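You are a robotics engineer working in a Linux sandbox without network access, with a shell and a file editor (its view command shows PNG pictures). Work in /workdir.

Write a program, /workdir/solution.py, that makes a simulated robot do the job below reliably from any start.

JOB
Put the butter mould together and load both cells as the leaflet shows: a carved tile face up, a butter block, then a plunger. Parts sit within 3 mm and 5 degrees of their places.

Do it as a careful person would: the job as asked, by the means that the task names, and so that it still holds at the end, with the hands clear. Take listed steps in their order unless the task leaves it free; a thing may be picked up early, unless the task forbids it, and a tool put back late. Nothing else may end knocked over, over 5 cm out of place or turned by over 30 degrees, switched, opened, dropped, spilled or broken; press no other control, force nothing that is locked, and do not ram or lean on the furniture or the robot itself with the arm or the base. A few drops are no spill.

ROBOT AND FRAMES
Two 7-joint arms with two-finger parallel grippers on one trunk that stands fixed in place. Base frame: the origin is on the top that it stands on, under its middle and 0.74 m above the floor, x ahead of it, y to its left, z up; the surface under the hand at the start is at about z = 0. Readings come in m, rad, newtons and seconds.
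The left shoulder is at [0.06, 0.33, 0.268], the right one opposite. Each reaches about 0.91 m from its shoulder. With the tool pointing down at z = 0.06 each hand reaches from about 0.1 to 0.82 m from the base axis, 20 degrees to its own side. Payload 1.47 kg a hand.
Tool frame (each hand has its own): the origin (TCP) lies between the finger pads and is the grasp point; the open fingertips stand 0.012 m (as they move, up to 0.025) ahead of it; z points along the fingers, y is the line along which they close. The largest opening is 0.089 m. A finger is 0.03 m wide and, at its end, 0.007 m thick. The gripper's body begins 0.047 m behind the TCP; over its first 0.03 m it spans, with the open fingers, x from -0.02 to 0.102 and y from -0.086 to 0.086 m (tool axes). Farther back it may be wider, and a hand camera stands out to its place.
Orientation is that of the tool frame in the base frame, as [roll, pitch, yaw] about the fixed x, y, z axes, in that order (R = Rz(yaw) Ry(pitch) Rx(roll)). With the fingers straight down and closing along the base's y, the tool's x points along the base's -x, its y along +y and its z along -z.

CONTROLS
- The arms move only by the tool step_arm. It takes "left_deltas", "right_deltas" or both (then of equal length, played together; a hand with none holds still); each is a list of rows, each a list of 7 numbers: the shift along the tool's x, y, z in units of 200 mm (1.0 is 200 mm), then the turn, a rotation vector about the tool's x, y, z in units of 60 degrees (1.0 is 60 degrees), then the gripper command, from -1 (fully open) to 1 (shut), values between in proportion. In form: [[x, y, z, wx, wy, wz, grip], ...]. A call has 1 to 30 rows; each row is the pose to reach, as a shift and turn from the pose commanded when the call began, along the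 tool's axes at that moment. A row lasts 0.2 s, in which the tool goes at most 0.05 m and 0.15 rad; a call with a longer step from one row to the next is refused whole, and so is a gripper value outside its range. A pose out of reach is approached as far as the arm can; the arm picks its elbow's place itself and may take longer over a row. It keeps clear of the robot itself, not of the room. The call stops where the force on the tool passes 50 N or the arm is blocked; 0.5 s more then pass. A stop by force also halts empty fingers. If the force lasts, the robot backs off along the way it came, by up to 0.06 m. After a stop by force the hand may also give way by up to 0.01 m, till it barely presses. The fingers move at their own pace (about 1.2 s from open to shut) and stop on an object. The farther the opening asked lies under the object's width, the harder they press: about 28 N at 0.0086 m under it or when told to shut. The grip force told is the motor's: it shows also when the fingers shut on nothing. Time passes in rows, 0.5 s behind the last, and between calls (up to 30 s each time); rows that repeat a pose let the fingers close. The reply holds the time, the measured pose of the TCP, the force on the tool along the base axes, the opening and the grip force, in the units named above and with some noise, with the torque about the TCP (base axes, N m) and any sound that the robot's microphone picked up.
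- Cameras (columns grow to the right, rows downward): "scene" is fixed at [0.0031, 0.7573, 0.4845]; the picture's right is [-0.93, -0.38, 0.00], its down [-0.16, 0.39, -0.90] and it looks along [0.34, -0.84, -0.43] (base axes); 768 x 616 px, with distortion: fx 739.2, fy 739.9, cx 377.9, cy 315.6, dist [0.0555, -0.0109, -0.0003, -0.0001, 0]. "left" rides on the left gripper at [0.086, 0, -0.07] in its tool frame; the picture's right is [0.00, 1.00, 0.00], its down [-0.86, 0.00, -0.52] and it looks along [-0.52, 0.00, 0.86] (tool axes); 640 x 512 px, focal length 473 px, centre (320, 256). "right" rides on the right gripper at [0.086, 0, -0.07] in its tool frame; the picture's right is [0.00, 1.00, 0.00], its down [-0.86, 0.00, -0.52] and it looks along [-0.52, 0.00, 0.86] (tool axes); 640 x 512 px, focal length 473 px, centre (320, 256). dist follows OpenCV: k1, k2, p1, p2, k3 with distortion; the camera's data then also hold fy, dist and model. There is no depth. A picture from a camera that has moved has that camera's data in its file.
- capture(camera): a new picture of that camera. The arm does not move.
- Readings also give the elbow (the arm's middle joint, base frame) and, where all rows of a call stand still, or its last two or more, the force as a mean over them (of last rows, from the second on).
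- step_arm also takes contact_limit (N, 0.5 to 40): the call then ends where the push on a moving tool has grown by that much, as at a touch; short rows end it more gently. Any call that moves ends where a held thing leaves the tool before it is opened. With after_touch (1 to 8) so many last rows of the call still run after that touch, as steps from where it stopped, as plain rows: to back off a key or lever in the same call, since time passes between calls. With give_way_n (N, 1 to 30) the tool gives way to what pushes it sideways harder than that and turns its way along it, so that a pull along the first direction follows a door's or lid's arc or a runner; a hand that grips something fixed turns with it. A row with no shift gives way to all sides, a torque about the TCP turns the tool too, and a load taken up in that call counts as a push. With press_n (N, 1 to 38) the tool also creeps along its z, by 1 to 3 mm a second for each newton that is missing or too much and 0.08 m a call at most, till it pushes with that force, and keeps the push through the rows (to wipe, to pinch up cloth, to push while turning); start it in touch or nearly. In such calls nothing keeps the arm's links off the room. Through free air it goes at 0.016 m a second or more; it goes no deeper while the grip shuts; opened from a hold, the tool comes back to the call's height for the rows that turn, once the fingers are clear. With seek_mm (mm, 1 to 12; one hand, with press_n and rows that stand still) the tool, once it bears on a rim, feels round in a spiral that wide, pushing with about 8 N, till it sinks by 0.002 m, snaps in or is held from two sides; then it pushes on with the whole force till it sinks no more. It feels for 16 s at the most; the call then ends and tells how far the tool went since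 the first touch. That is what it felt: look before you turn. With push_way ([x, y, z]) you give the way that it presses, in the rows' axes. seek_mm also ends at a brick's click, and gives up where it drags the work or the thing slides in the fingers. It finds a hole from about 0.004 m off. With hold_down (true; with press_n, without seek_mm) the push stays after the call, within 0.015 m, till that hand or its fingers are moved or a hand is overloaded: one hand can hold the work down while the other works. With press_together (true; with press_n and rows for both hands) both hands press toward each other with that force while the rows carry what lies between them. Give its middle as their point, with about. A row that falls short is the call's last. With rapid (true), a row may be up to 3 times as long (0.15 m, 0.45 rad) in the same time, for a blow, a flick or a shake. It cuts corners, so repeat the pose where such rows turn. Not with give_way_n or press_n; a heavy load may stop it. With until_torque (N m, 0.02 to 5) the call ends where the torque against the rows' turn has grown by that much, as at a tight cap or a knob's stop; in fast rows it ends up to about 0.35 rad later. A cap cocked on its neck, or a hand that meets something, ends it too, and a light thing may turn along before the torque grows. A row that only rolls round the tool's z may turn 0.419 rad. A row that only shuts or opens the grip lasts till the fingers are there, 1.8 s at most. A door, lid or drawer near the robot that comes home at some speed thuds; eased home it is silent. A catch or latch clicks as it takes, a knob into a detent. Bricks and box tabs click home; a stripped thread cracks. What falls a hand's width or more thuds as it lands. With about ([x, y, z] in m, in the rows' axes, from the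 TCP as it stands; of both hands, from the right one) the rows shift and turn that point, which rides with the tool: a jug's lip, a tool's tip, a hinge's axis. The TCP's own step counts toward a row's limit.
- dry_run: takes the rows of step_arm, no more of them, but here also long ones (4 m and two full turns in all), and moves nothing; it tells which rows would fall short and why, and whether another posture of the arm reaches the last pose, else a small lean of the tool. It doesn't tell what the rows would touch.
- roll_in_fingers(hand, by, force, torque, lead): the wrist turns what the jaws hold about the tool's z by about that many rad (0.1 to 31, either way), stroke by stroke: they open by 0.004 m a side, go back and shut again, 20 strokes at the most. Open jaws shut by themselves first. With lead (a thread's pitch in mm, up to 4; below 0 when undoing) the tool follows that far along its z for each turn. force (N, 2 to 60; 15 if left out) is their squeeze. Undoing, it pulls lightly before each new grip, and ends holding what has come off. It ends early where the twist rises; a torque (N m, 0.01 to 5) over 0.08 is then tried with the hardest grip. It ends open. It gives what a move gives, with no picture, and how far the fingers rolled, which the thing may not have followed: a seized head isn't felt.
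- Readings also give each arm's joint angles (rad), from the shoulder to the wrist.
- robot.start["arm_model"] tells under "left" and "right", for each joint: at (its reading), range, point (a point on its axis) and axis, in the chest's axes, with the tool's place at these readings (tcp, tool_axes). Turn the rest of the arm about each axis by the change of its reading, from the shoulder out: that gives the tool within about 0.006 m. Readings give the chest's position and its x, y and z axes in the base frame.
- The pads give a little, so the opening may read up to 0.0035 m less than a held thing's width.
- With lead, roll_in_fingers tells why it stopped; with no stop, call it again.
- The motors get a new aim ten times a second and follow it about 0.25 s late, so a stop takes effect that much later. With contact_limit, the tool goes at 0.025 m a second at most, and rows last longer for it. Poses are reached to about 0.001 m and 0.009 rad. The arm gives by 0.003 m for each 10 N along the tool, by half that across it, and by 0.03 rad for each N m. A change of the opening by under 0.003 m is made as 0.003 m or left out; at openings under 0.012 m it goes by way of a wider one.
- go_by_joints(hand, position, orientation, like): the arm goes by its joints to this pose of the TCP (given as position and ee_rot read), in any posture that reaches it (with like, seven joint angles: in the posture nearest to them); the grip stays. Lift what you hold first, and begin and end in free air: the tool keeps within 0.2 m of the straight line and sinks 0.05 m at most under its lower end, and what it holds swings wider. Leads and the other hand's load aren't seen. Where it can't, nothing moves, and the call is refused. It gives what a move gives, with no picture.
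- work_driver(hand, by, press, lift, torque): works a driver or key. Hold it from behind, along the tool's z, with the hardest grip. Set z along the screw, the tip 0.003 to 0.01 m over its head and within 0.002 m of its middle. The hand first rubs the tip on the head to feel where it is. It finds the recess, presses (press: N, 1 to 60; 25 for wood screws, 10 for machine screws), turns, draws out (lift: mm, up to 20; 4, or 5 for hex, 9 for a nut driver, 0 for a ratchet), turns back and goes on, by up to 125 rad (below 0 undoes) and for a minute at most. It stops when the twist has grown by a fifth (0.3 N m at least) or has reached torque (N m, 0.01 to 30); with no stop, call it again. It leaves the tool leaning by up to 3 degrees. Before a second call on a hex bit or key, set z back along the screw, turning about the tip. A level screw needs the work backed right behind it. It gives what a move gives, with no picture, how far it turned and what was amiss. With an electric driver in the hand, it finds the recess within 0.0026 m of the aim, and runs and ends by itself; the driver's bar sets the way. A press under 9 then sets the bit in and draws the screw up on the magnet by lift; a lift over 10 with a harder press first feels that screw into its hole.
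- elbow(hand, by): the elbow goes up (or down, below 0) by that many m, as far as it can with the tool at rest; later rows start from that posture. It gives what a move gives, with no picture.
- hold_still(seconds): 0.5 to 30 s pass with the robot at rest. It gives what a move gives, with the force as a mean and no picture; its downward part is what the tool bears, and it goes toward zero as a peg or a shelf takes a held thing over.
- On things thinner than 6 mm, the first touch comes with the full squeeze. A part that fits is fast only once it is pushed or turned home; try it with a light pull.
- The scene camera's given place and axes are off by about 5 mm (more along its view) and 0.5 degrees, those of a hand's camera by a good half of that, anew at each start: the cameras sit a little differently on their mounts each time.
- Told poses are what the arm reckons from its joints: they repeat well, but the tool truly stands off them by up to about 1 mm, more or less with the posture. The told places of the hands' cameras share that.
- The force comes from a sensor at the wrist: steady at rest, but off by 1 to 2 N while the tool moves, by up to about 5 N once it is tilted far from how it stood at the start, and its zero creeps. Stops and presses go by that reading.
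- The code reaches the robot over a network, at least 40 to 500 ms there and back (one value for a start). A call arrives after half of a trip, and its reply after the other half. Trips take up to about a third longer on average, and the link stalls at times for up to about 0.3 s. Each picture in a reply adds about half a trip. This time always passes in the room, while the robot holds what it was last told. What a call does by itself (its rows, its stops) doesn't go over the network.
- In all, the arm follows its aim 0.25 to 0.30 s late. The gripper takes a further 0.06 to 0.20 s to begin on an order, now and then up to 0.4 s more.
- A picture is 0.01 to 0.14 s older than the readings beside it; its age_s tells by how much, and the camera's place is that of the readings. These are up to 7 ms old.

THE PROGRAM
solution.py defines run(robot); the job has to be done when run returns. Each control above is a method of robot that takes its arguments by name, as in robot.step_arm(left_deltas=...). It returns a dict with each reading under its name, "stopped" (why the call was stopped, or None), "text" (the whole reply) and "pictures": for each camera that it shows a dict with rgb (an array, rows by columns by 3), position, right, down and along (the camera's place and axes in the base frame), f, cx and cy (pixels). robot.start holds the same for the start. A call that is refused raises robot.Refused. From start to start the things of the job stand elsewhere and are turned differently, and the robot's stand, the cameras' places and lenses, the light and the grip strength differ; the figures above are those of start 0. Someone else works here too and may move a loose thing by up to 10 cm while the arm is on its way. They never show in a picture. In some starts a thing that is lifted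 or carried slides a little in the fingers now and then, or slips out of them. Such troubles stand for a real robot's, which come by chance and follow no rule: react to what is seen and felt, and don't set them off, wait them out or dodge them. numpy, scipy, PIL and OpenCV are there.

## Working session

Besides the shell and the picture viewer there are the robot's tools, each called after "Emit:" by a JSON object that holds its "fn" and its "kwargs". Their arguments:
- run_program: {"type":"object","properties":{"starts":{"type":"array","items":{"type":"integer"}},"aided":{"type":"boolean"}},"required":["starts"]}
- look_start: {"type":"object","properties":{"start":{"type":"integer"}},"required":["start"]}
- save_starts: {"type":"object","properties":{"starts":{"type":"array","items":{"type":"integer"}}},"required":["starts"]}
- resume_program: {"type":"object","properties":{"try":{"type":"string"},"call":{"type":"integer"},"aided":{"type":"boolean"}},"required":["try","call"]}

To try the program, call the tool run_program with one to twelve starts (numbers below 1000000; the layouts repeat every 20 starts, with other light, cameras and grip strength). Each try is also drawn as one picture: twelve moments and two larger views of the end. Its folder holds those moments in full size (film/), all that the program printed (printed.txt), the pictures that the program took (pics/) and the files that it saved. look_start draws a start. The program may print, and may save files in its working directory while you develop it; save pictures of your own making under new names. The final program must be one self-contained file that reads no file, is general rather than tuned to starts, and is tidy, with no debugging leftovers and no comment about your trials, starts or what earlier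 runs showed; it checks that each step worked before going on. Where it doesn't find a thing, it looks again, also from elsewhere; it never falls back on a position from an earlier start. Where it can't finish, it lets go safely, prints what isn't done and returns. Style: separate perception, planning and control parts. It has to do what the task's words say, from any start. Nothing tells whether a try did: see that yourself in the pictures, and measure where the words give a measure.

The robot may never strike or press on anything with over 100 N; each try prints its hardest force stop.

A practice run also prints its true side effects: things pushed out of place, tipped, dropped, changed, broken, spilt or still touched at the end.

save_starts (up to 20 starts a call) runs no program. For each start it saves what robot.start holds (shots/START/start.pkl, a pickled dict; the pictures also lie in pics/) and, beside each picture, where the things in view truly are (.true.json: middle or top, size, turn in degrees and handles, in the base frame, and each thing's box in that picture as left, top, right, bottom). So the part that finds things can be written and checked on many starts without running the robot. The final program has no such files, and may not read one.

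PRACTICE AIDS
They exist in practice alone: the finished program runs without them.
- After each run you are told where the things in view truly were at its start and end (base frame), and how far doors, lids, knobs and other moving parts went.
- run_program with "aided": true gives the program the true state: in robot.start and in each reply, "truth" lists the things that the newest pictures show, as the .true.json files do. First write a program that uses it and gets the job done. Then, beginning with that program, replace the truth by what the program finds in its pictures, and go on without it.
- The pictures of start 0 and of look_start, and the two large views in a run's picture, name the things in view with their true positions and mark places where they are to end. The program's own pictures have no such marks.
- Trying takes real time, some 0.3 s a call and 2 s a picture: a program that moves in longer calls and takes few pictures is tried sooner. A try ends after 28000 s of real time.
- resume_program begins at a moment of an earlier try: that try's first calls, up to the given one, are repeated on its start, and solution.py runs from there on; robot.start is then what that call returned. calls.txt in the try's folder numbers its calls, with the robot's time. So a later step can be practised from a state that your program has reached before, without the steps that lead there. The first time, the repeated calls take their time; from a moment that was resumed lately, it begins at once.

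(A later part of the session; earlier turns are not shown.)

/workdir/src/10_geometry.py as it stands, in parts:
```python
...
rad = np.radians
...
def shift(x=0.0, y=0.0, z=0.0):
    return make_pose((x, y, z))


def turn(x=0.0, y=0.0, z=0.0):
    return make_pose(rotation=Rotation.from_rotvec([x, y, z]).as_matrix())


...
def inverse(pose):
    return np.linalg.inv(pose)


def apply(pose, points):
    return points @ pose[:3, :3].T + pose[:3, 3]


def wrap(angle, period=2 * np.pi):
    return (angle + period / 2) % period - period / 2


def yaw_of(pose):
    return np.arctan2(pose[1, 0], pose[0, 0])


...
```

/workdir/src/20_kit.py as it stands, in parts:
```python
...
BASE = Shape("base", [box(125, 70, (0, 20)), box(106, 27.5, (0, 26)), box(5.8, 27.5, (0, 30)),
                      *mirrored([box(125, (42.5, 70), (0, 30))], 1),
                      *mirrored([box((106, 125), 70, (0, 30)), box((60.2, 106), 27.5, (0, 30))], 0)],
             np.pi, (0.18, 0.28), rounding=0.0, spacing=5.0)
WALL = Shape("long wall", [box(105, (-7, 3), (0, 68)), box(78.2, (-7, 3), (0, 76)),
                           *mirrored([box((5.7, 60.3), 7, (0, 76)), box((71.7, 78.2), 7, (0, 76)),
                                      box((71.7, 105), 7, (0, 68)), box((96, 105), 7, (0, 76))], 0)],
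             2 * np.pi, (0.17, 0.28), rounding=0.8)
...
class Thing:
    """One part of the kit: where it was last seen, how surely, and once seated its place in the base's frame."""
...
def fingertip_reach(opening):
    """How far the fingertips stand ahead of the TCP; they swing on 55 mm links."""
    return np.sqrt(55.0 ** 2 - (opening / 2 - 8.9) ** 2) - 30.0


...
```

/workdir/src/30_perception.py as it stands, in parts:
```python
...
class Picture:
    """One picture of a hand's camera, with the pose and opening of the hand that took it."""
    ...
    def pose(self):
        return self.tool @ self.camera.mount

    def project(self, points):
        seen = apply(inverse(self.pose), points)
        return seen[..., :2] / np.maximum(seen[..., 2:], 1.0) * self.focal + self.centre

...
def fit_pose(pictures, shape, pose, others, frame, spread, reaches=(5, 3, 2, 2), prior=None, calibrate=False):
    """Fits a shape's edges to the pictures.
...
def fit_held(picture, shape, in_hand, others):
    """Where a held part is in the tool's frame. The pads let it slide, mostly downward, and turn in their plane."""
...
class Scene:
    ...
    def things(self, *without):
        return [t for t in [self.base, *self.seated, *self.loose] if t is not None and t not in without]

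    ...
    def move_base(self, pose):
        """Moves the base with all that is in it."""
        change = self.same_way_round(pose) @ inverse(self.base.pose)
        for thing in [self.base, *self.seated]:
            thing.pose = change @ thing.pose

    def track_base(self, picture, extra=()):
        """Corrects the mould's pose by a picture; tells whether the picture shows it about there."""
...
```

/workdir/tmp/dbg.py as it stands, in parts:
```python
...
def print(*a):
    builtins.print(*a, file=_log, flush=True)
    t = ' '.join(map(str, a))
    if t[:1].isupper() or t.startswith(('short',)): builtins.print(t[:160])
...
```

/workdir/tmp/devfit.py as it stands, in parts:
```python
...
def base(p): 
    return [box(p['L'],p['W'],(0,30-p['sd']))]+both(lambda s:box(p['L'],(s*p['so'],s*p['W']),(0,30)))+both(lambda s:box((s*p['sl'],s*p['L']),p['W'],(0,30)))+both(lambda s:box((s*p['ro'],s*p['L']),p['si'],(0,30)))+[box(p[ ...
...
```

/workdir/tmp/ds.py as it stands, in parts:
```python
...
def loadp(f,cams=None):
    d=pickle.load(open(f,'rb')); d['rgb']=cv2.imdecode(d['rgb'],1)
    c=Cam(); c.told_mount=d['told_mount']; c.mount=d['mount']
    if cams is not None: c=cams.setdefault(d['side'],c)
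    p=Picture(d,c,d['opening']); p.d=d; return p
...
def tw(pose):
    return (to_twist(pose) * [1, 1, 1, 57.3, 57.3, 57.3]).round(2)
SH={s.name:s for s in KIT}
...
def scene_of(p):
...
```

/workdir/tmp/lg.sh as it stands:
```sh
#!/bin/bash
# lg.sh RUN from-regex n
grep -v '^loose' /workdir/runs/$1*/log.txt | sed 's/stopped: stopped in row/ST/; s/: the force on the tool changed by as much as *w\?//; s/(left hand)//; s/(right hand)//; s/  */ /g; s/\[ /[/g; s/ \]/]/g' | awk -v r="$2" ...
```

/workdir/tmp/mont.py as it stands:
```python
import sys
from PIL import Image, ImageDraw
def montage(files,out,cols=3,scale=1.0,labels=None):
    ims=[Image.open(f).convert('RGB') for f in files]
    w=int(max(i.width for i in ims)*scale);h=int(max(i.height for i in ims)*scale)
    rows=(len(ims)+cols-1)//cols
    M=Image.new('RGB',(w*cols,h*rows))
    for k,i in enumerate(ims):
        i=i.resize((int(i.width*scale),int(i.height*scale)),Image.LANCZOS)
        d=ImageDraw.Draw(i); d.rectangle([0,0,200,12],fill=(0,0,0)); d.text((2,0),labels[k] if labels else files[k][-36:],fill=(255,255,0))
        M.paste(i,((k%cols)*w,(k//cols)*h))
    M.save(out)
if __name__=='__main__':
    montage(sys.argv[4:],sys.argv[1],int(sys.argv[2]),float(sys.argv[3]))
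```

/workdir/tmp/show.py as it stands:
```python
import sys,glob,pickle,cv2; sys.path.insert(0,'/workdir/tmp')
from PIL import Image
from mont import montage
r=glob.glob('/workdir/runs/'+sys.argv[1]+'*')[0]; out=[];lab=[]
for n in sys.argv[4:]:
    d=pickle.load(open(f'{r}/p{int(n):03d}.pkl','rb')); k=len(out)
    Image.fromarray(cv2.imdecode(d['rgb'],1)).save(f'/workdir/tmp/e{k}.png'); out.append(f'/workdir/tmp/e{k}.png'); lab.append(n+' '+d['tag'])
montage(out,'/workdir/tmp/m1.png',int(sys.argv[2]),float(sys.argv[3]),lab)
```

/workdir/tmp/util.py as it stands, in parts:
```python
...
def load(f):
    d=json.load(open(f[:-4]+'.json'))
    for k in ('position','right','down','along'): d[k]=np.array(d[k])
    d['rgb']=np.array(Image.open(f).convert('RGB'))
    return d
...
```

View /workdir/tmp/m1.png

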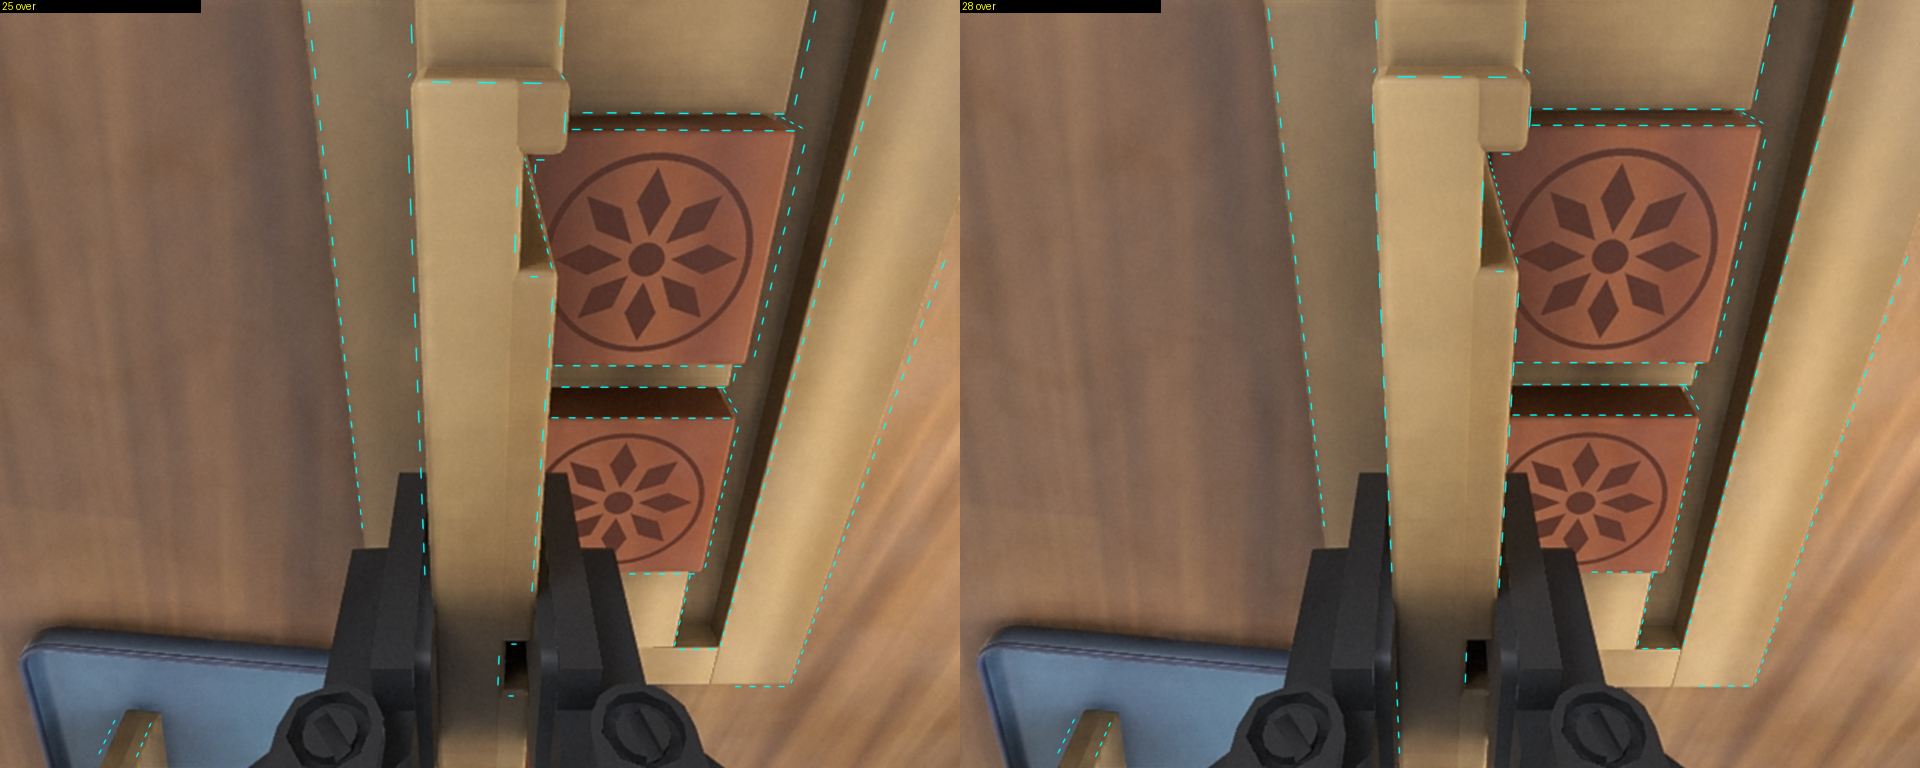

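```bash
cd /workdir; cat > tmp/t12.py <<'E'
import sys; sys.path.insert(0,'/workdir/tmp')
from ds import *
import ds,builtins
ds.print=lambda *a:None
r=glob.glob('/workdir/runs/'+sys.argv[1]+'*')[0]; ref=None
for n in range(int(sys.argv[2]),int(sys.argv[3])):
    p=loadp(f'{r}/p{n:03d}.pkl')
    if p.d['tag']!='over': continue
    s=scene_of(p)
    if ref is None: ref=s.base.pose.copy(); t0=p.tool; builtins.print({k:v for k,v in p.d.items() if k in('position','right','down','along','f','age_s')})
    s.move_base(ref); sh=SH[p.d['load'][0]]
    h=fit_held(p,sh,p.d['load'][1],s.things())
    s.track_base(p,[Thing(sh,p.tool@h.pose)])
    builtins.print(n,p.d['age_s'],'base',tw(inverse(ref)@s.base.pose)[[0,1,2,5]],'tool',tw(inverse(t0)@p.tool),'held',tw(h.pose@turn(y=np.pi)@turn(z=np.pi*(h.pose[1,1]<0)))[[0,1,2,3,5]])
E
python3 tmp/t12.py 019_start116 25 36; for r in runs/019_*; do echo -n "${r: -3} "; awk '/^(carved|long|cross|yoke|butter|plunger)/{if(n)printf "%s%d ",n,c; n=substr($1,1,2);c=0} /down to/{c++} END{print n c}' $r/log.txt; done
```

```text
{'position': array([ 0.36, -0.22,  0.18]), 'right': array([-0.99, -0.16,  0.  ]), 'down': array([-0.13,  0.84,  0.52]), 'along': array([-0.08,  0.51, -0.86]), 'f': 473.2, 'age_s': 0.018}
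25 0.018 base [ 0.29 -0.74 -0.75  0.45] tool [-0. -0.  0.  0.  0.  0.] held [-0.18  0.88 73.49 -0.02 -0.34]
26 0.047 base [-0.13 -1.05 -0.77  0.45] tool [-0.83 -1.37  0.28  0.    0.05 -0.47] held [-0.19  0.99 73.48 -0.03 -0.38]
27 0.025 base [ 0.19 -0.56 -0.99  0.46] tool [-0.31 -1.44  0.49 -0.18  0.4  -0.26] held [-0.15  1.05 73.76 -0.   -0.44]
28 0.028 base [ 0.25 -1.14 -0.67  0.49] tool [-1.36 -0.42  0.76  0.28  0.17 -0.18] held [-0.18  1.01 73.82  0.03 -0.44]
29 0.042 base [ 0.05 -0.89 -0.7   0.47] tool [-1.72 -1.85  0.2  -0.2   0.41 -0.39] held [-0.21  0.98 73.79  0.05 -0.43]
30 0.023 base [ 0.12 -0.79 -0.61  0.45] tool [-1.05 -1.46  0.4   0.23  0.07 -0.41] held [-0.24  0.95 73.77  0.08 -0.43]
31 0.047 base [ 0.37 -0.55 -1.01  0.47] tool [-1.72 -1.13  0.55 -0.09  0.51 -0.43] held [-0.25  0.93 73.8   0.1  -0.43]
32 0.045 base [ 0.06 -0.72 -0.84  0.46] tool [-1.24 -1.01  0.84 -0.12  0.43 -0.36] held [-0.27  0.9  73.62  0.11 -0.42]
33 0.045 base [ 0.22 -0.87 -0.77  0.45] tool [-1.66 -0.29  0.72 -0.15  0.35 -0.31] held [-0.33  0.88 73.54  0.12 -0.41]
34 0.042 base [ 0.32 -1.05 -0.91  0.46] tool [-1.19 -1.82  1.18  0.08  0.66 -0.27] held [-0.36  0.87 73.62  0.12 -0.43]
35 0.044 base [ 0.23 -0.8  -0.73  0.47] tool [-2.26 -2.09  0.85 -0.15  0.37 -0.32] held [-0.37  0.87 73.6   0.12 -0.42]
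100 ca0 ca1 ca1 lo1 lo1 cr2 cr1 cr4 yo1 yo1 bu1 bu1 pl1 pl1
101 ca1 ca1 lo1 lo1 cr1 cr0 cr0 cr0 cr0 cr0 cr0 cr0 cr0
105 ca1 ca1 lo1 lo1 cr0 cr0 cr0 cr0 cr0 cr0 cr0 cr0
111 ca1 ca1 lo1 lo1 cr0 cr0 cr0 cr0 cr0 cr0 cr0 cr0
114 ca1 ca2 lo1 lo1 cr1 cr1 cr2 yo1 yo1 bu1 bu1 pl1 pl1
115 ca1 ca0 ca1 lo1 lo1 cr1 cr1 cr1 yo1 yo1 bu1 bu1 pl1 pl1
116 ca1 ca1 lo11 lo11 lo0 lo11 lo0 lo9
119 ca1 ca1 lo1 lo1 cr2 cr1 cr0
```

```bash
cd /workdir; cat > tmp/t13.py <<'E'
import sys; sys.path.insert(0,'/workdir/tmp')
from ds import *
from scipy.optimize import least_squares
def rims(p):
    g=p.image.mean(2); rows=np.arange(512)
    dark=ndimage.binary_opening(p.image.max(2)<75,np.ones((5,5)))
    out=[]
    for sgn in(-1,1):
        P=apply(p.tool,np.array([[-15.,sgn*p.opening/2,z] for z in (fingertip_reach(p.opening),-30)])); a,b=p.project(P)
        pts=[]
        for v in range(int(a[1])+6,505):
            u0=int(round(a[0]+(b[0]-a[0])*(v-a[1])/(b[1]-a[1])))
            us=np.arange(u0-14,u0+15)
            if us.min()<1 or us.max()>638: continue
            d=-sgn*(g[v,us+1]-g[v,us-1]); k=d[1:-1].argmax()+1
            if d[k]>12: pts.append((us[k]+0.5*(d[k-1]-d[k+1])/(d[k-1]-2*d[k]+d[k+1]),v))
        out.append(np.array(pts))
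    return out
if __name__=='__main__':
    r=glob.glob('/workdir/runs/'+sys.argv[1]+'*')[0]
    p=loadp(f'{r}/p{int(sys.argv[2]):03d}.pkl'); im=cv2.resize(p.d['rgb'],None,fx=2,fy=2,interpolation=cv2.INTER_CUBIC)
    im=(255*(im/255.)**.6).astype(np.uint8)
    for pts in rims(p):
        for u,v in pts[::3]: cv2.circle(im,(int(u*2+.5),int(v*2+.5)),1,(255,0,0),-1)
    Image.fromarray(im[500:]).save('/workdir/tmp/m1.png')
E
python3 tmp/t13.py 019_start116 13
```

```text
(no output)
```

View /workdir/tmp/m1.png

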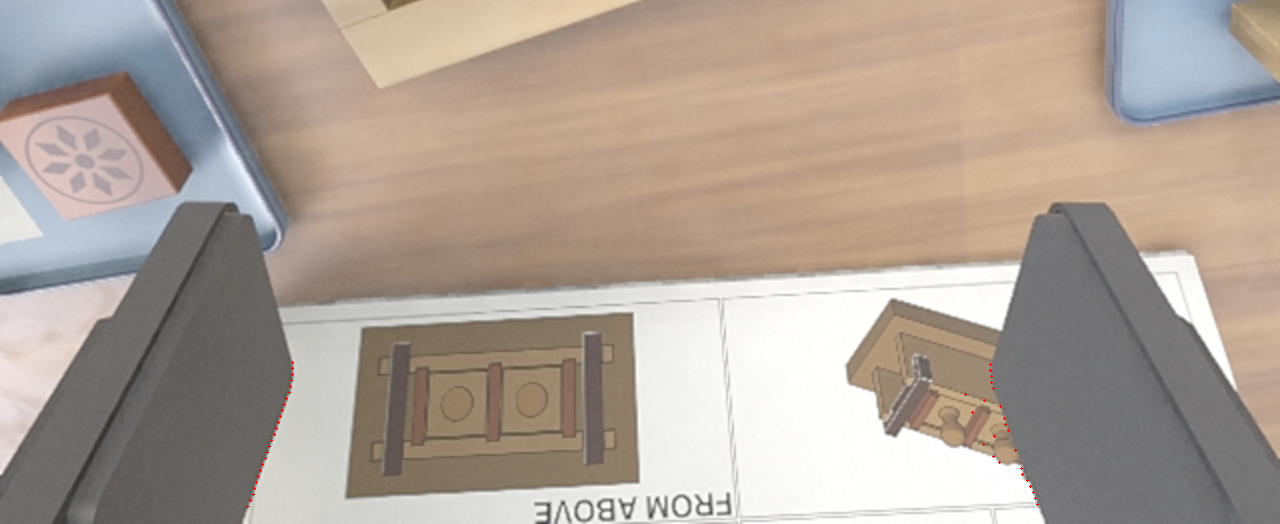

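```bash
cd /workdir; awk '/capture/{c++} c>=24 && c<=25{print c, $0}' runs/019_start116/calls.txt | cut -c1-100; cat > solution.py <<'E'
import numpy as np
def run(robot):
    print(robot.start['left_position'], robot.start['left_ee_rot'])
    g = 1 - 2*4/88.7
    r = robot.step_arm(left_deltas=[[0,0,0,0,0,0,g]]*3, press_n=5, seek_mm=2)
    print(r['text'][:700]); print(r['stopped'])
    robot.capture(camera='left')
E
```

```text
24 85 151.7 s capture
24 86 153.1 s step_arm
24 87 154.5 s step_arm
24 88 156.1 s step_arm
24 89 158.5 s step_arm
24 90 161.2 s step_arm
25 91 161.3 s capture
25 92 162.9 s step_arm
25 93 163.7 s step_arm
25 94 164.7 s step_arm
25 95 165.5 s step_arm
25 96 166.4 s step_arm
25 97 167.2 s step_arm
25 98 168.2 s step_arm
25 99 169.4 s step_arm
25 100 171.1 s step_arm
25 101 172.2 s step_arm
```

Emit:
{"fn": "resume_program", "kwargs": {"try": "019_start116", "call": 100}}

```text
start 116: the program ran to its end; ended at 175 s after 2 calls; force stops 0; side effects: mould side is still touched; picture: runs/020_start116/film.png
truly, at the start (base frame, m): mould base middle [0.311, -0.145, 0.015], turned -81.0 degrees; long mould wall middle [0.451, 0.161, 0.042], turned -89.0 degrees; long mould wall middle [0.401, 0.16, 0.042], turned 91.0 degrees; cross board middle [0.307, 0.148, 0.041], turned -89.0 degrees; cross board middle [0.307, 0.098, 0.041], turned -89.0 degrees; cross board middle [0.308, 0.048, 0.041], turned -89.0 degrees; mould yoke middle [0.313, 0.263, 0.022], turned -89.0 degrees; mould yoke middle [0.313, 0.208, 0.022], turned -89.0 degrees; carved tile middle [0.415, -0.385, 0.012], turned -86.0 degrees; butter block middle [0.415, -0.48, 0.024], turned -93.0 degrees; butter plunger middle [0.415, -0.575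, 0.03], turned -90.0 degrees; carved tile middle [0.305, -0.385, 0.012], turned -95.0 degrees; butter block middle [0.17, -0.493, 0.02], turned 31.0 degrees; butter plunger middle [0.305, -0.575, 0.03], turned -85.0 degrees; mould leaflet middle [0.645, -0.169, 0.133], turned -98.0 degrees; wall tray middle [0.366, 0.159, 0.006], turned -89.0 degrees
truly, at the end (base frame, m): mould base middle [0.311, -0.145, 0.015], turned -81.0 degrees; long mould wall middle [0.451, 0.161, 0.042], turned -89.0 degrees; long mould wall middle [0.345, -0.139, 0.058], turned 99.0 degrees; cross board middle [0.307, 0.148, 0.041], turned -89.0 degrees; cross board middle [0.307, 0.098, 0.041], turned -89.0 degrees; cross board middle [0.308, 0.048, 0.041], turned -89.0 degrees; mould yoke middle [0.313, 0.263, 0.022], turned -89.0 degrees; mould yoke middle [0.314, 0.208, 0.022], turned -89.0 degrees; carved tile middle [0.305, -0.112, 0.034], turned 9.0 degrees; butter block middle [0.415, -0.48, 0.024], turned -93.0 degrees; butter plunger middle [0.415, -0.575, 0.03], turned -90.0 degrees; carved tile middle [0.317, -0.178, 0.034], turned 9.0 degrees; butter block middle [0.17, -0.493, 0.02], turned 31.0 degrees; butter plunger middle [0.305, -0.575, 0.03], turned -85.0 degrees; folded blue t-shirt middle [0.339, -0.244, -0.169], turned -91.0 degrees; print tray middle [0.36, -0.48, 0.006], turned -90.0 degrees
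truly, parts that move: pastry box right front ear turns from 90 (shut) to 0 (open) degrees: -0 at the start, -0 to -0 on the way, -0 at the end
[0.3472, -0.1389, 0.1021] [3.141, 0.0, -1.407]
clock: 175.4
left_position: [0.3451, -0.1385, 0.0922]
left_ee_rot: [3.136, -0.004, -1.407]
left_contact_force: [-0.5, 1.1, 2.5]
left_mean force: [-0.15, 0.68, 1.78]
left_moment: [0.1, 0.06, 0.01]
left_grip_width: 0.0139
left_gripper_force: 28.2
left_joint angles: [0.696, 0.447, 0.36, 1.89, -0.197, 0.838, -0.251]
left_elbow: [0.1793, 0.2061, 0.5111]
right_position: [0.3006, -0.4798, 0.2898]
right_ee_rot: [3.141, 0.0, 1.922]
right_contact_force: [0.1, -0.1, 0.1]
right_mean force: [0.23, -0.04, 0.15]
right_moment: [0.02, 0.0, -0.01]
right_grip_width: 0.0624
right_gripper_force: 0.2
right_joint angles: [0.162, -0.81, -0.508, 2.435, -0.361, 1.457, -2.084]
right_elbow: [-0.1141, -0.384, 0.5029]
le
stopped in row 3 (left hand): it sank and bears again, or is held from two sides; the commanded pose is now the measured one
```

```bash
cd /workdir; cat > tmp/t14.py <<'E'
import sys; sys.path.insert(0,'/workdir/tmp')
from ds import *
def outer(p,v):
    g=p.image.max(2)[v-2:v+3].mean(0); d=np.gradient(g)
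    dark=np.flatnonzero(ndimage.binary_opening(g[100:540]<85,np.ones(7)))+100
    out=[]
    for u0,s in((dark[0],-1),(dark[-1],1)):
        k=u0-4+np.argmax(s*d[u0-4:u0+5]); out.append(k+0.5*(d[k-1]-d[k+1])/(d[k-1]-2*d[k]+d[k+1]))
    return out
for r in sorted(glob.glob('/workdir/runs/019_*')):
    for f in sorted(glob.glob(r+'/p*.pkl'))[18:32]:
        p=loadp(f)
        if p.d['tag']=='over' and p.d['load'][0]=='long wall': break
    res=[]
    for P in ([15.5,0,21],[15.5,0,12],[15.5,0,3],[15.5,0,-5]):
        P=np.array(P,float); u,v=p.project(apply(p.tool,P)); a,b=outer(p,int(v)); Z=apply(inverse(p.camera.mount),P)[2]
        res.append((((a+b)/2-u)*Z/p.focal))
    e=tw(p.camera.mount@inverse(p.camera.told_mount))
    h=fit_held(p,WALL,p.d['load'][1],[]).pose
    print(r[-3:],f[-7:-4],np.array(res),'held y',round(h[1,3],2),'calib roll,yaw',e[[3,5]])
E
python3 tmp/t14.py | grep -v "  held"
```

```text
100 027 [16.   13.72  8.9   6.87] held y 1.3 calib roll,yaw [ 0.17 -0.19]
101 025 [15.72 13.47  8.8   6.78] held y 0.65 calib roll,yaw [0.2  0.09]
105 025 [15.78 13.66  9.41  7.55] held y -0.96 calib roll,yaw [-0.14  0.4 ]
111 025 [14.31 12.15  7.67  5.72] held y -1.46 calib roll,yaw [-0.11  0.12]
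114 026 [-15.84 -13.61  -8.89  -6.86] held y -0.41 calib roll,yaw [ 0.18 -0.2 ]
115 027 [15.33 12.99  8.17  6.04] held y -0.47 calib roll,yaw [-0.31 -0.2 ]
116 025 [16.34 14.02  9.26  7.17] held y 0.88 calib roll,yaw [-0.32 -0.59]
119 025 [15.48 13.27  8.56  6.53] held y -0.62 calib roll,yaw [0.33 0.13]
```

```bash
cd /workdir; cat > tmp/t14.py <<'E'
import sys; sys.path.insert(0,'/workdir/tmp')
from ds import *
def outer(p,P,half):
    out=[]
    u,v=p.project(apply(p.tool,P)); v=int(round(v))
    g=p.image.mean(2)[v-2:v+3].mean(0); d=np.gradient(g)
    for s in(-1,1):
        u0=int(p.project(apply(p.tool,P+[0,s*half,0]))[0])
        k=u0-14+np.argmax(s*d[u0-14:u0+15]); out.append(k+0.5*(d[k-1]-d[k+1])/(d[k-1]-2*d[k]+d[k+1]))
    Z=apply(inverse(p.camera.mount),P)[2]
    return (np.mean(out)-u)*Z/p.focal,(out[1]-out[0])*Z/p.focal/2
for r in sorted(glob.glob('/workdir/runs/019_*')):
    for f in sorted(glob.glob(r+'/p*.pkl'))[18:32]:
        p=loadp(f)
        if p.d['tag']=='over' and p.d['load'][0]=='long wall': break
    res=np.array([outer(p,np.array(P,float),h) for P,h in (([15.5,0,22],13),([15.5,0,15],14),([15.5,0,4],18),([15.5,0,-5],19))])
    e=tw(p.camera.mount@inverse(p.camera.told_mount))
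    h=fit_held(p,WALL,p.d['load'][1],[]).pose
    print(r[-3:],f[-7:-4],res[:,0],res[:,1],'held y',round(h[1,3],2),'calib roll,yaw',e[[3,5]])
E
python3 tmp/t14.py | grep -v "  held"
```

```text
100 027 [1.27 1.35 1.1  1.11] [13.89 13.98 18.81 18.84] held y 1.3 calib roll,yaw [ 0.17 -0.19]
101 025 [0.43 0.5  0.52 0.55] [14.08 14.16 18.99 19.04] held y 0.65 calib roll,yaw [0.2  0.09]
105 025 [-1.08 -1.03  0.6  -0.46] [13.68 13.67 19.68 18.49] held y -0.96 calib roll,yaw [-0.14  0.4 ]
111 025 [-1.53 -1.51 -1.52 -1.51] [13.86 13.9  18.68 18.71] held y -1.46 calib roll,yaw [-0.11  0.12]
114 026 [-0.4  -2.17 -0.43 -0.44] [13.99 15.72 18.99 19.03] held y -0.41 calib roll,yaw [ 0.18 -0.2 ]
115 027 [-0.55 -0.52 -0.63 -0.64] [13.76 13.77 18.61 18.6 ] held y -0.47 calib roll,yaw [-0.31 -0.2 ]
116 025 [0.8  0.83 0.67 0.66] [13.65 13.66 18.49 18.52] held y 0.88 calib roll,yaw [-0.32 -0.59]
119 025 [-1.65 -0.63 -0.19 -0.68] [12.6  13.53 18.89 18.3 ] held y -0.62 calib roll,yaw [0.33 0.13]
```

```bash
cd /workdir; ls runs/020_start116/pics | tail -4; cat > tmp/t15.py <<'E'
import sys,json; sys.path.insert(0,'/workdir/tmp')
from ds import *
q=loadp('/workdir/runs/019_start116/p025.pkl'); s=scene_of(q)
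f=sorted(glob.glob('/workdir/runs/020_start116/pics/*left.png'))[-1]
d=json.load(open(f[:-4]+'.json')); print({k:v for k,v in d.items() if k!='rgb'})
d['rgb']=np.array(Image.open(f).convert('RGB'))
for name,m in (('calib',q.d['mount']),('told',q.d['told_mount'])):
  q.camera.mount=m; ref=None
  for p in (q,Picture(d,q.camera,14)):
    p.d=d if p is not q else q.d
    h=fit_held(p,WALL,q.d['load'][1],[]); w=Thing(WALL,p.tool@h.pose)
    s.track_base(p,[w]); s.track_base(p,[w])
    lv=s.base.pose
    f2=fit_pose([p],BASE,lv,[*s.seated,w],lv,[3,3,3,rad(2),rad(2),rad(2)],(5,3,2,2,2))
    print(name,'wall in base',tw(inverse(s.base.pose)@w.pose),'free tilt',tw(inverse(lv)@f2.pose),round(f2.support,2),tw(inverse(f2.pose)@w.pose)[:3])
E
python3 tmp/t15.py | grep -v "^   "
```

```text
127_left.json
127_left.png
{'position': [0.3604, -0.2223, 0.162], 'right': [-0.9866, -0.1635, 0.0047], 'down': [-0.1378, 0.8467, 0.5141], 'along': [-0.088, 0.5065, -0.8578], 'f': 473.2, 'cx': 320.0, 'cy': 256.0, 'age_s': 0.035}
calib wall in base [ -0.64 -35.74  42.66   0.07  -0.17  -0.4 ] free tilt [ 0.07  0.01 -0.1  -0.11 -0.01  0.  ] 0.94 [ -0.71 -35.83  42.69]
calib wall in base [  0.51 -34.38  20.03   0.28   0.01   0.04] free tilt [ 0.08  0.03 -0.11 -0.04 -0.02  0.02] 0.98 [  0.43 -34.42  20.11]
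told wall in base [ -1.18 -35.31  43.01   0.    -0.07  -0.4 ] free tilt [ 0.06 -0.1   0.05 -0.34 -0.1  -0.03] 0.93 [ -1.15 -35.46  42.75]
told wall in base [ -0.1  -33.98  20.41   0.25   0.16   0.03] free tilt [ 0.1  -0.1   0.07 -0.46 -0.2  -0.03] 0.98 [ -0.11 -34.04  20.07]
```

```bash
cd /workdir; tmp/lg.sh 019_start119 "^cross" 400 150 | tail -12; ls runs/019_start119/p*.pkl | wc -l; python3 - <<'E'
import sys; sys.path.insert(0,'/workdir/tmp')
from ds import *
for f in sorted(glob.glob('runs/019_start119/p*.pkl'))[38:46]:
    p=loadp(f); print(f[-7:-4],p.d['tag'],p.d['clock'],p.tool[:3,3],[(t['name'][-5:],t['centre'],t['tilt']) for t in p.d['truth'] if t['name'] in('cross board','mould yoke') and t['centre'][1]>0])
E
grep -E " 32[0-9]\.[0-9] s" runs/019_start119/calls.txt; grep -c "" runs/019_*/log.txt; for r in runs/019_*; do echo -n "${r: -3}: "; grep "held.*\*" $r/log.txt | tr -d '[]' | awk '{if ($5>2||$5<-2) printf "%s ", $5}'; echo; done
```

```text
 ST 5 as asked; the comman [336.3 -118.2 111.1] [-0.3 0.5 0.1] 10.0
 down to [0.72 0.53 1.8 0.07 -0.04 0.03] [-0.3 0.5 0.1] [-0.05, -0.06, 0.0]
 base [-0.01 0.04 0.02 0. 0. 0.1] 0.86 316
 check [-0.59 0.28 0.52 -0.02 -0.42 -0.15] 1.0 38 1.0 0.4
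cross board left at 314.1 picture 39 cost 0.5 lean 0 wrist 50 r 299
 hover [0.84 0.92 0.84 -0. -0. 0.19] [0.91] 68
 down [0.07 -0.07 0.43 -0. 0. -0.09] [1.0] 70
 shut 10.0 28.0 [-0.4 0.3 -0.1] [-0.25 0.16 0.32 -0.1 0.06 -0.17] [0.442, -0.302, 0.211, 2.822, 0.106, 0.62, -2.353]
 ST 5 : the held thing left the tool; the commanded pose is now the measu [303.2 151.7 162.1] [-0.8 0.5 -0.3] 0.0
LOST cross board [299. 151. 85.] 0.0 328.4
Trying again: the cross board slipped out of the fingers
Not done: no cross board is to be found. Not fitted: 1 x cross board, 2 x yoke, 2 x butter block, 2 x plunger.
61
039 check 314.1 [ 336.86 -120.77  165.71] [('board', [0.297, 0.151, 0.041], 0), (' yoke', [0.278, 0.265, 0.022], 0), (' yoke', [0.291, 0.211, 0.022], 0)]
040 hover 319.2 [301.99 150.46 126.66] [('board', [0.297, 0.151, 0.041], 0), (' yoke', [0.278, 0.265, 0.022], 0), (' yoke', [0.291, 0.211, 0.022], 0)]
041 down 323.3 [302.48 151.64  81.44] [('board', [0.297, 0.151, 0.041], 0), (' yoke', [0.278, 0.265, 0.022], 0), (' yoke', [0.291, 0.211, 0.022], 0)]
042 lost 328.4 [302.74 151.53 162.21] [('board', [0.314, 0.189, 0.014], 98), (' yoke', [0.278, 0.265, 0.022], 0), (' yoke', [0.285, 0.237, 0.012], 90)]
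043 view 333.6 [306.15 185.88 297.36] [('board', [0.314, 0.189, 0.014], 98), (' yoke', [0.278, 0.265, 0.022], 0), (' yoke', [0.285, 0.237, 0.012], 90)]
044 view 336.7 [326.14 434.81 326.61] [('board', [0.314, 0.189, 0.014], 98), (' yoke', [0.278, 0.265, 0.022], 0), (' yoke', [0.285, 0.237, 0.012], 90)]
045 view 339.0 [325.83 244.8  326.67] [('board', [0.314, 0.189, 0.014], 98), (' yoke', [0.278, 0.265, 0.022], 0), (' yoke', [0.285, 0.237, 0.012], 90)]
046 view 341.4 [325.97  64.59 327.06] [('board', [0.314, 0.189, 0.014], 98), (' yoke', [0.278, 0.265, 0.022], 0), (' yoke', [0.285, 0.237, 0.012], 90)]
178 320.8 s step_arm
179 323.3 s step_arm
180 323.5 s capture
181 325.4 s step_arm
182 327.0 s step_arm
183 328.4 s step_arm
184 328.6 s capture
runs/019_start100/log.txt:227
runs/019_start101/log.txt:110
runs/019_start105/log.txt:96
runs/019_start111/log.txt:96
runs/019_start114/log.txt:206
runs/019_start115/log.txt:197
runs/019_start116/log.txt:324
runs/019_start119/log.txt:104
100: 3.19 3.55 
101: 
105: 2.55 
111: 
114: 
115: 9.8 9.6 
116: 4.74 4.36 12.3 
119: 
```

```bash
cd /workdir; python3 tmp/show.py 019_start119 3 0.9 41 42 43
```

```text
(no output)
```

View /workdir/tmp/m1.png

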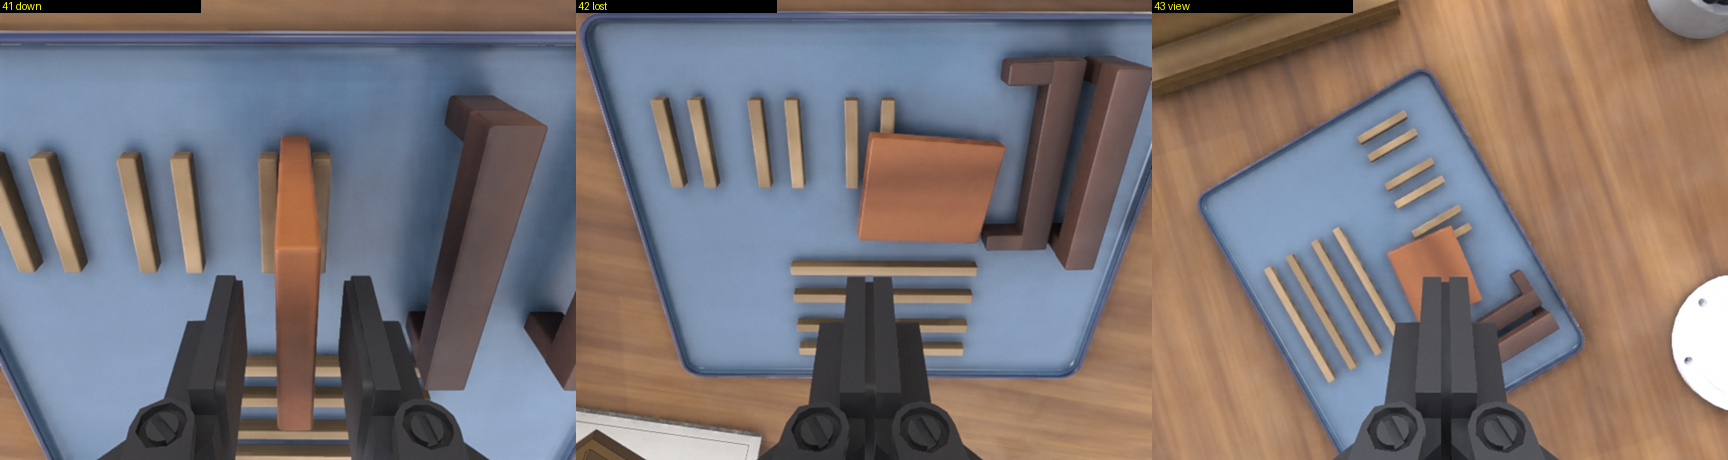

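```bash
cd /workdir; cat > tmp/acc.py <<'E'
import sys,glob,pickle; sys.path.insert(0,'/workdir/tmp')
from ds import *
for r in sorted(glob.glob('/workdir/runs/'+sys.argv[1]+'*')):
    last={}; base=None
    for f in sorted(glob.glob(r+'/p*.pkl'))[20:]:
        d=pickle.load(open(f,'rb'))
        for t in d['truth'] or []:
            if t['name']=='mould base': base=shift(*(1000*np.array(t['centre'][:2])))@turn(z=rad(t['yaw']))
        if base is None or d['tag'] not in('check','view'): continue
        for t in d['truth'] or []:
            if t['name'] in('butter block','butter plunger'):
                q=apply(inverse(base),1000*np.array(t['centre']))
                if abs(q[0])<60 and abs(q[1])<20: last[t['name'][-5:],q[0]>0]=(q-[33*np.sign(q[0]),0,0]).round(1).tolist(),int(wrap(t['yaw']-np.degrees(yaw_of(base)),90))
    if last: print(r[-4:],*[f'{k[0]} {v[0]} {v[1]};' for k,v in last.items()])
E
python3 tmp/acc.py 019; grep -h -A12 "^butter" runs/019_start1{00,14,15}/log.txt | grep -E "shut|down to|check|held tight" | sed 's/  */ /g' | cut -c1-60 | paste - - - - | cut -c1-220
```

```text
t100 block [-1.4, -2.9, 62.0] 0; block [2.1, -3.4, 62.0] 0; unger [1.4, 0.6, 108.0] 0; unger [0.7, -0.0, 108.0] 0;
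t114 block [-0.2, 2.2, 62.0] 2; block [2.9, -0.5, 62.0] 0; unger [0.2, 0.2, 108.0] 0; unger [1.5, 1.2, 108.0] 1;
t115 block [2.9, -2.9, 62.0] 0; block [-0.2, -3.3, 62.0] 0; unger [0.1, 0.3, 108.0] 0; unger [1.0, 0.7, 108.0] 1;
 shut 47.7 5.5 [-0.1 0.3 0.9] [-0.43 0.05 0.4 -0.21 -0.17 -0	 held tight [-0.33 -0.6 -0.78 0.01 -0.03 -0.08] 0.88 0.81 51	 down to [-0.62 -0.11 32.04 -0.2 0.15 0.09] [-0.4 -0.1 -0.4]	 check [ 0.03 -0.48 0.29 0.12 0.08 -0
 shut 47.7 5.2 [-0.3 0.1 1.3] [ 0.8 -0.17 -0.49 -0.23 -0.19 	 held tight [-0.08 -0.5 -0.33 0.01 -0.02 -0.07] 0.81 0.75 51	 down to [-0.31 -0.36 30.27 -0.15 0.01 0.1 ] [-0.3 0. -0.5] 	 check [-0.97 -1.72 -1.03 0.71 -0.25 
 shut 47.6 5.1 [-0.1 0.4 0.6] [ 0.74 0.59 -0.41 -0.09 0.12 -	 held tight [-0.48 0.24 1.37 0. -0.03 0.02] 0.77 0.81 51 *	 down to [ 0.56 0.07 29.86 -0.1 -0.13 -0.18] [-0.2 0.3 -0.6]	 check [-0.47 1.36 -0.38 -0.41 -0.21 2.
 shut 47.6 6.0 [-0.6 0.4 0.8] [ 0.89 0.03 -0.65 0.01 0.07 -0	 held tight [ 0.07 0.63 0.9 -0.01 -0.01 0.08] 0.86 0.85 49 *	 down to [ 0.6 -0.26 28.64 0.18 0.1 -0.06] [0.7 0. 0.4] [-0.	 check [-1.03 -1.89 -1.27 0.55 -0.51 
 shut 47.6 5.8 [-0.5 -0.2 0.8] [ 0.14 -0.21 -0.08 0.02 0. -0	 held tight [-0.23 0.96 -0.56 -0. -0.04 0.13] 0.85 0.79 51 *	 down to [-0.51 -0.56 30.92 0.02 0.04 0.14] [-0.1 -0.2 -1.2]	 check [-1.4 0.31 1.09 0.05 -0.43 -0.
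 shut 47.3 6.7 [ 0. -0.1 0.7] [-0.47 -0.2 -0.2 -0.09 -0.23 -	 held tight [-0.42 1.1 -0.55 -0. -0.06 0.14] 0.85 0.79 51 *	 down to [-0.62 0.26 30.91 -0.1 0.11 0.07] [ 0. -0.1 -1.4] [	 check [ 0.5 0.53 -0.33 -0.13 0.2 0.02
```

```bash
cd /workdir && ls && ls src tmp runs | head -150 && wc -l src/* && cat tmp/build.sh
```

```text
data
pics
runs
shots
solution.py
src
start0
tmp
runs:
002_start12
003_start0
004_start0
005_start0
006_start0
007_start25
007_start36
008_start14
008_start15
008_start17
008_start19
008_start31
008_start43
008_start62
008_start9
009_start0
010_start0
011_start0
012_start0
013_start0
014_start0
014_start11
014_start15
014_start7
015_start7
016_start7
017_start7
018_start7
019_start100
019_start101
019_start105
019_start111
019_start114
019_start115
019_start116
019_start119
020_start116

src:
10_geometry.py
20_kit.py
30_perception.py
40_planning.py
50_control.py
60_job.py

tmp:
acc.py
build.sh
calib.py
dbg.py
devfit.py
ds.py
e0.png
e1.png
e10.png
e11.png
e12.png
e13.png
e14.png
e15.png
e16.png
e17.png
e18.png
e19.png
e2.png
e3.png
e4.png
e5.png
e6.png
e7.png
e8.png
e9.png
edit1.py
edit2.py
edit3.py
explore_head.py
lg.sh
m1.png
m2.png
mont.py
o0
o0.txt
o1
o1.txt
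ov.py
r.py
resume.py
run_survey.py
show.py
side.py
sub.py
t1.py
t10.py
t11.py
t12.py
t13.py
t14.py
t15.py
t2.py
t3.py
t4.py
t5.py
t6.py
t7.py
t8.py
t9.py
util.py
x_reach.py
  113 src/10_geometry.py
   90 src/20_kit.py
  435 src/30_perception.py
  152 src/40_planning.py
  158 src/50_control.py
  342 src/60_job.py
 1290 total
#!/bin/bash
cd /workdir; cat src/[0-9]*.py "$@" > solution.py; python3 -c "import ast;ast.parse(open('solution.py').read())"; wc -l solution.py
```

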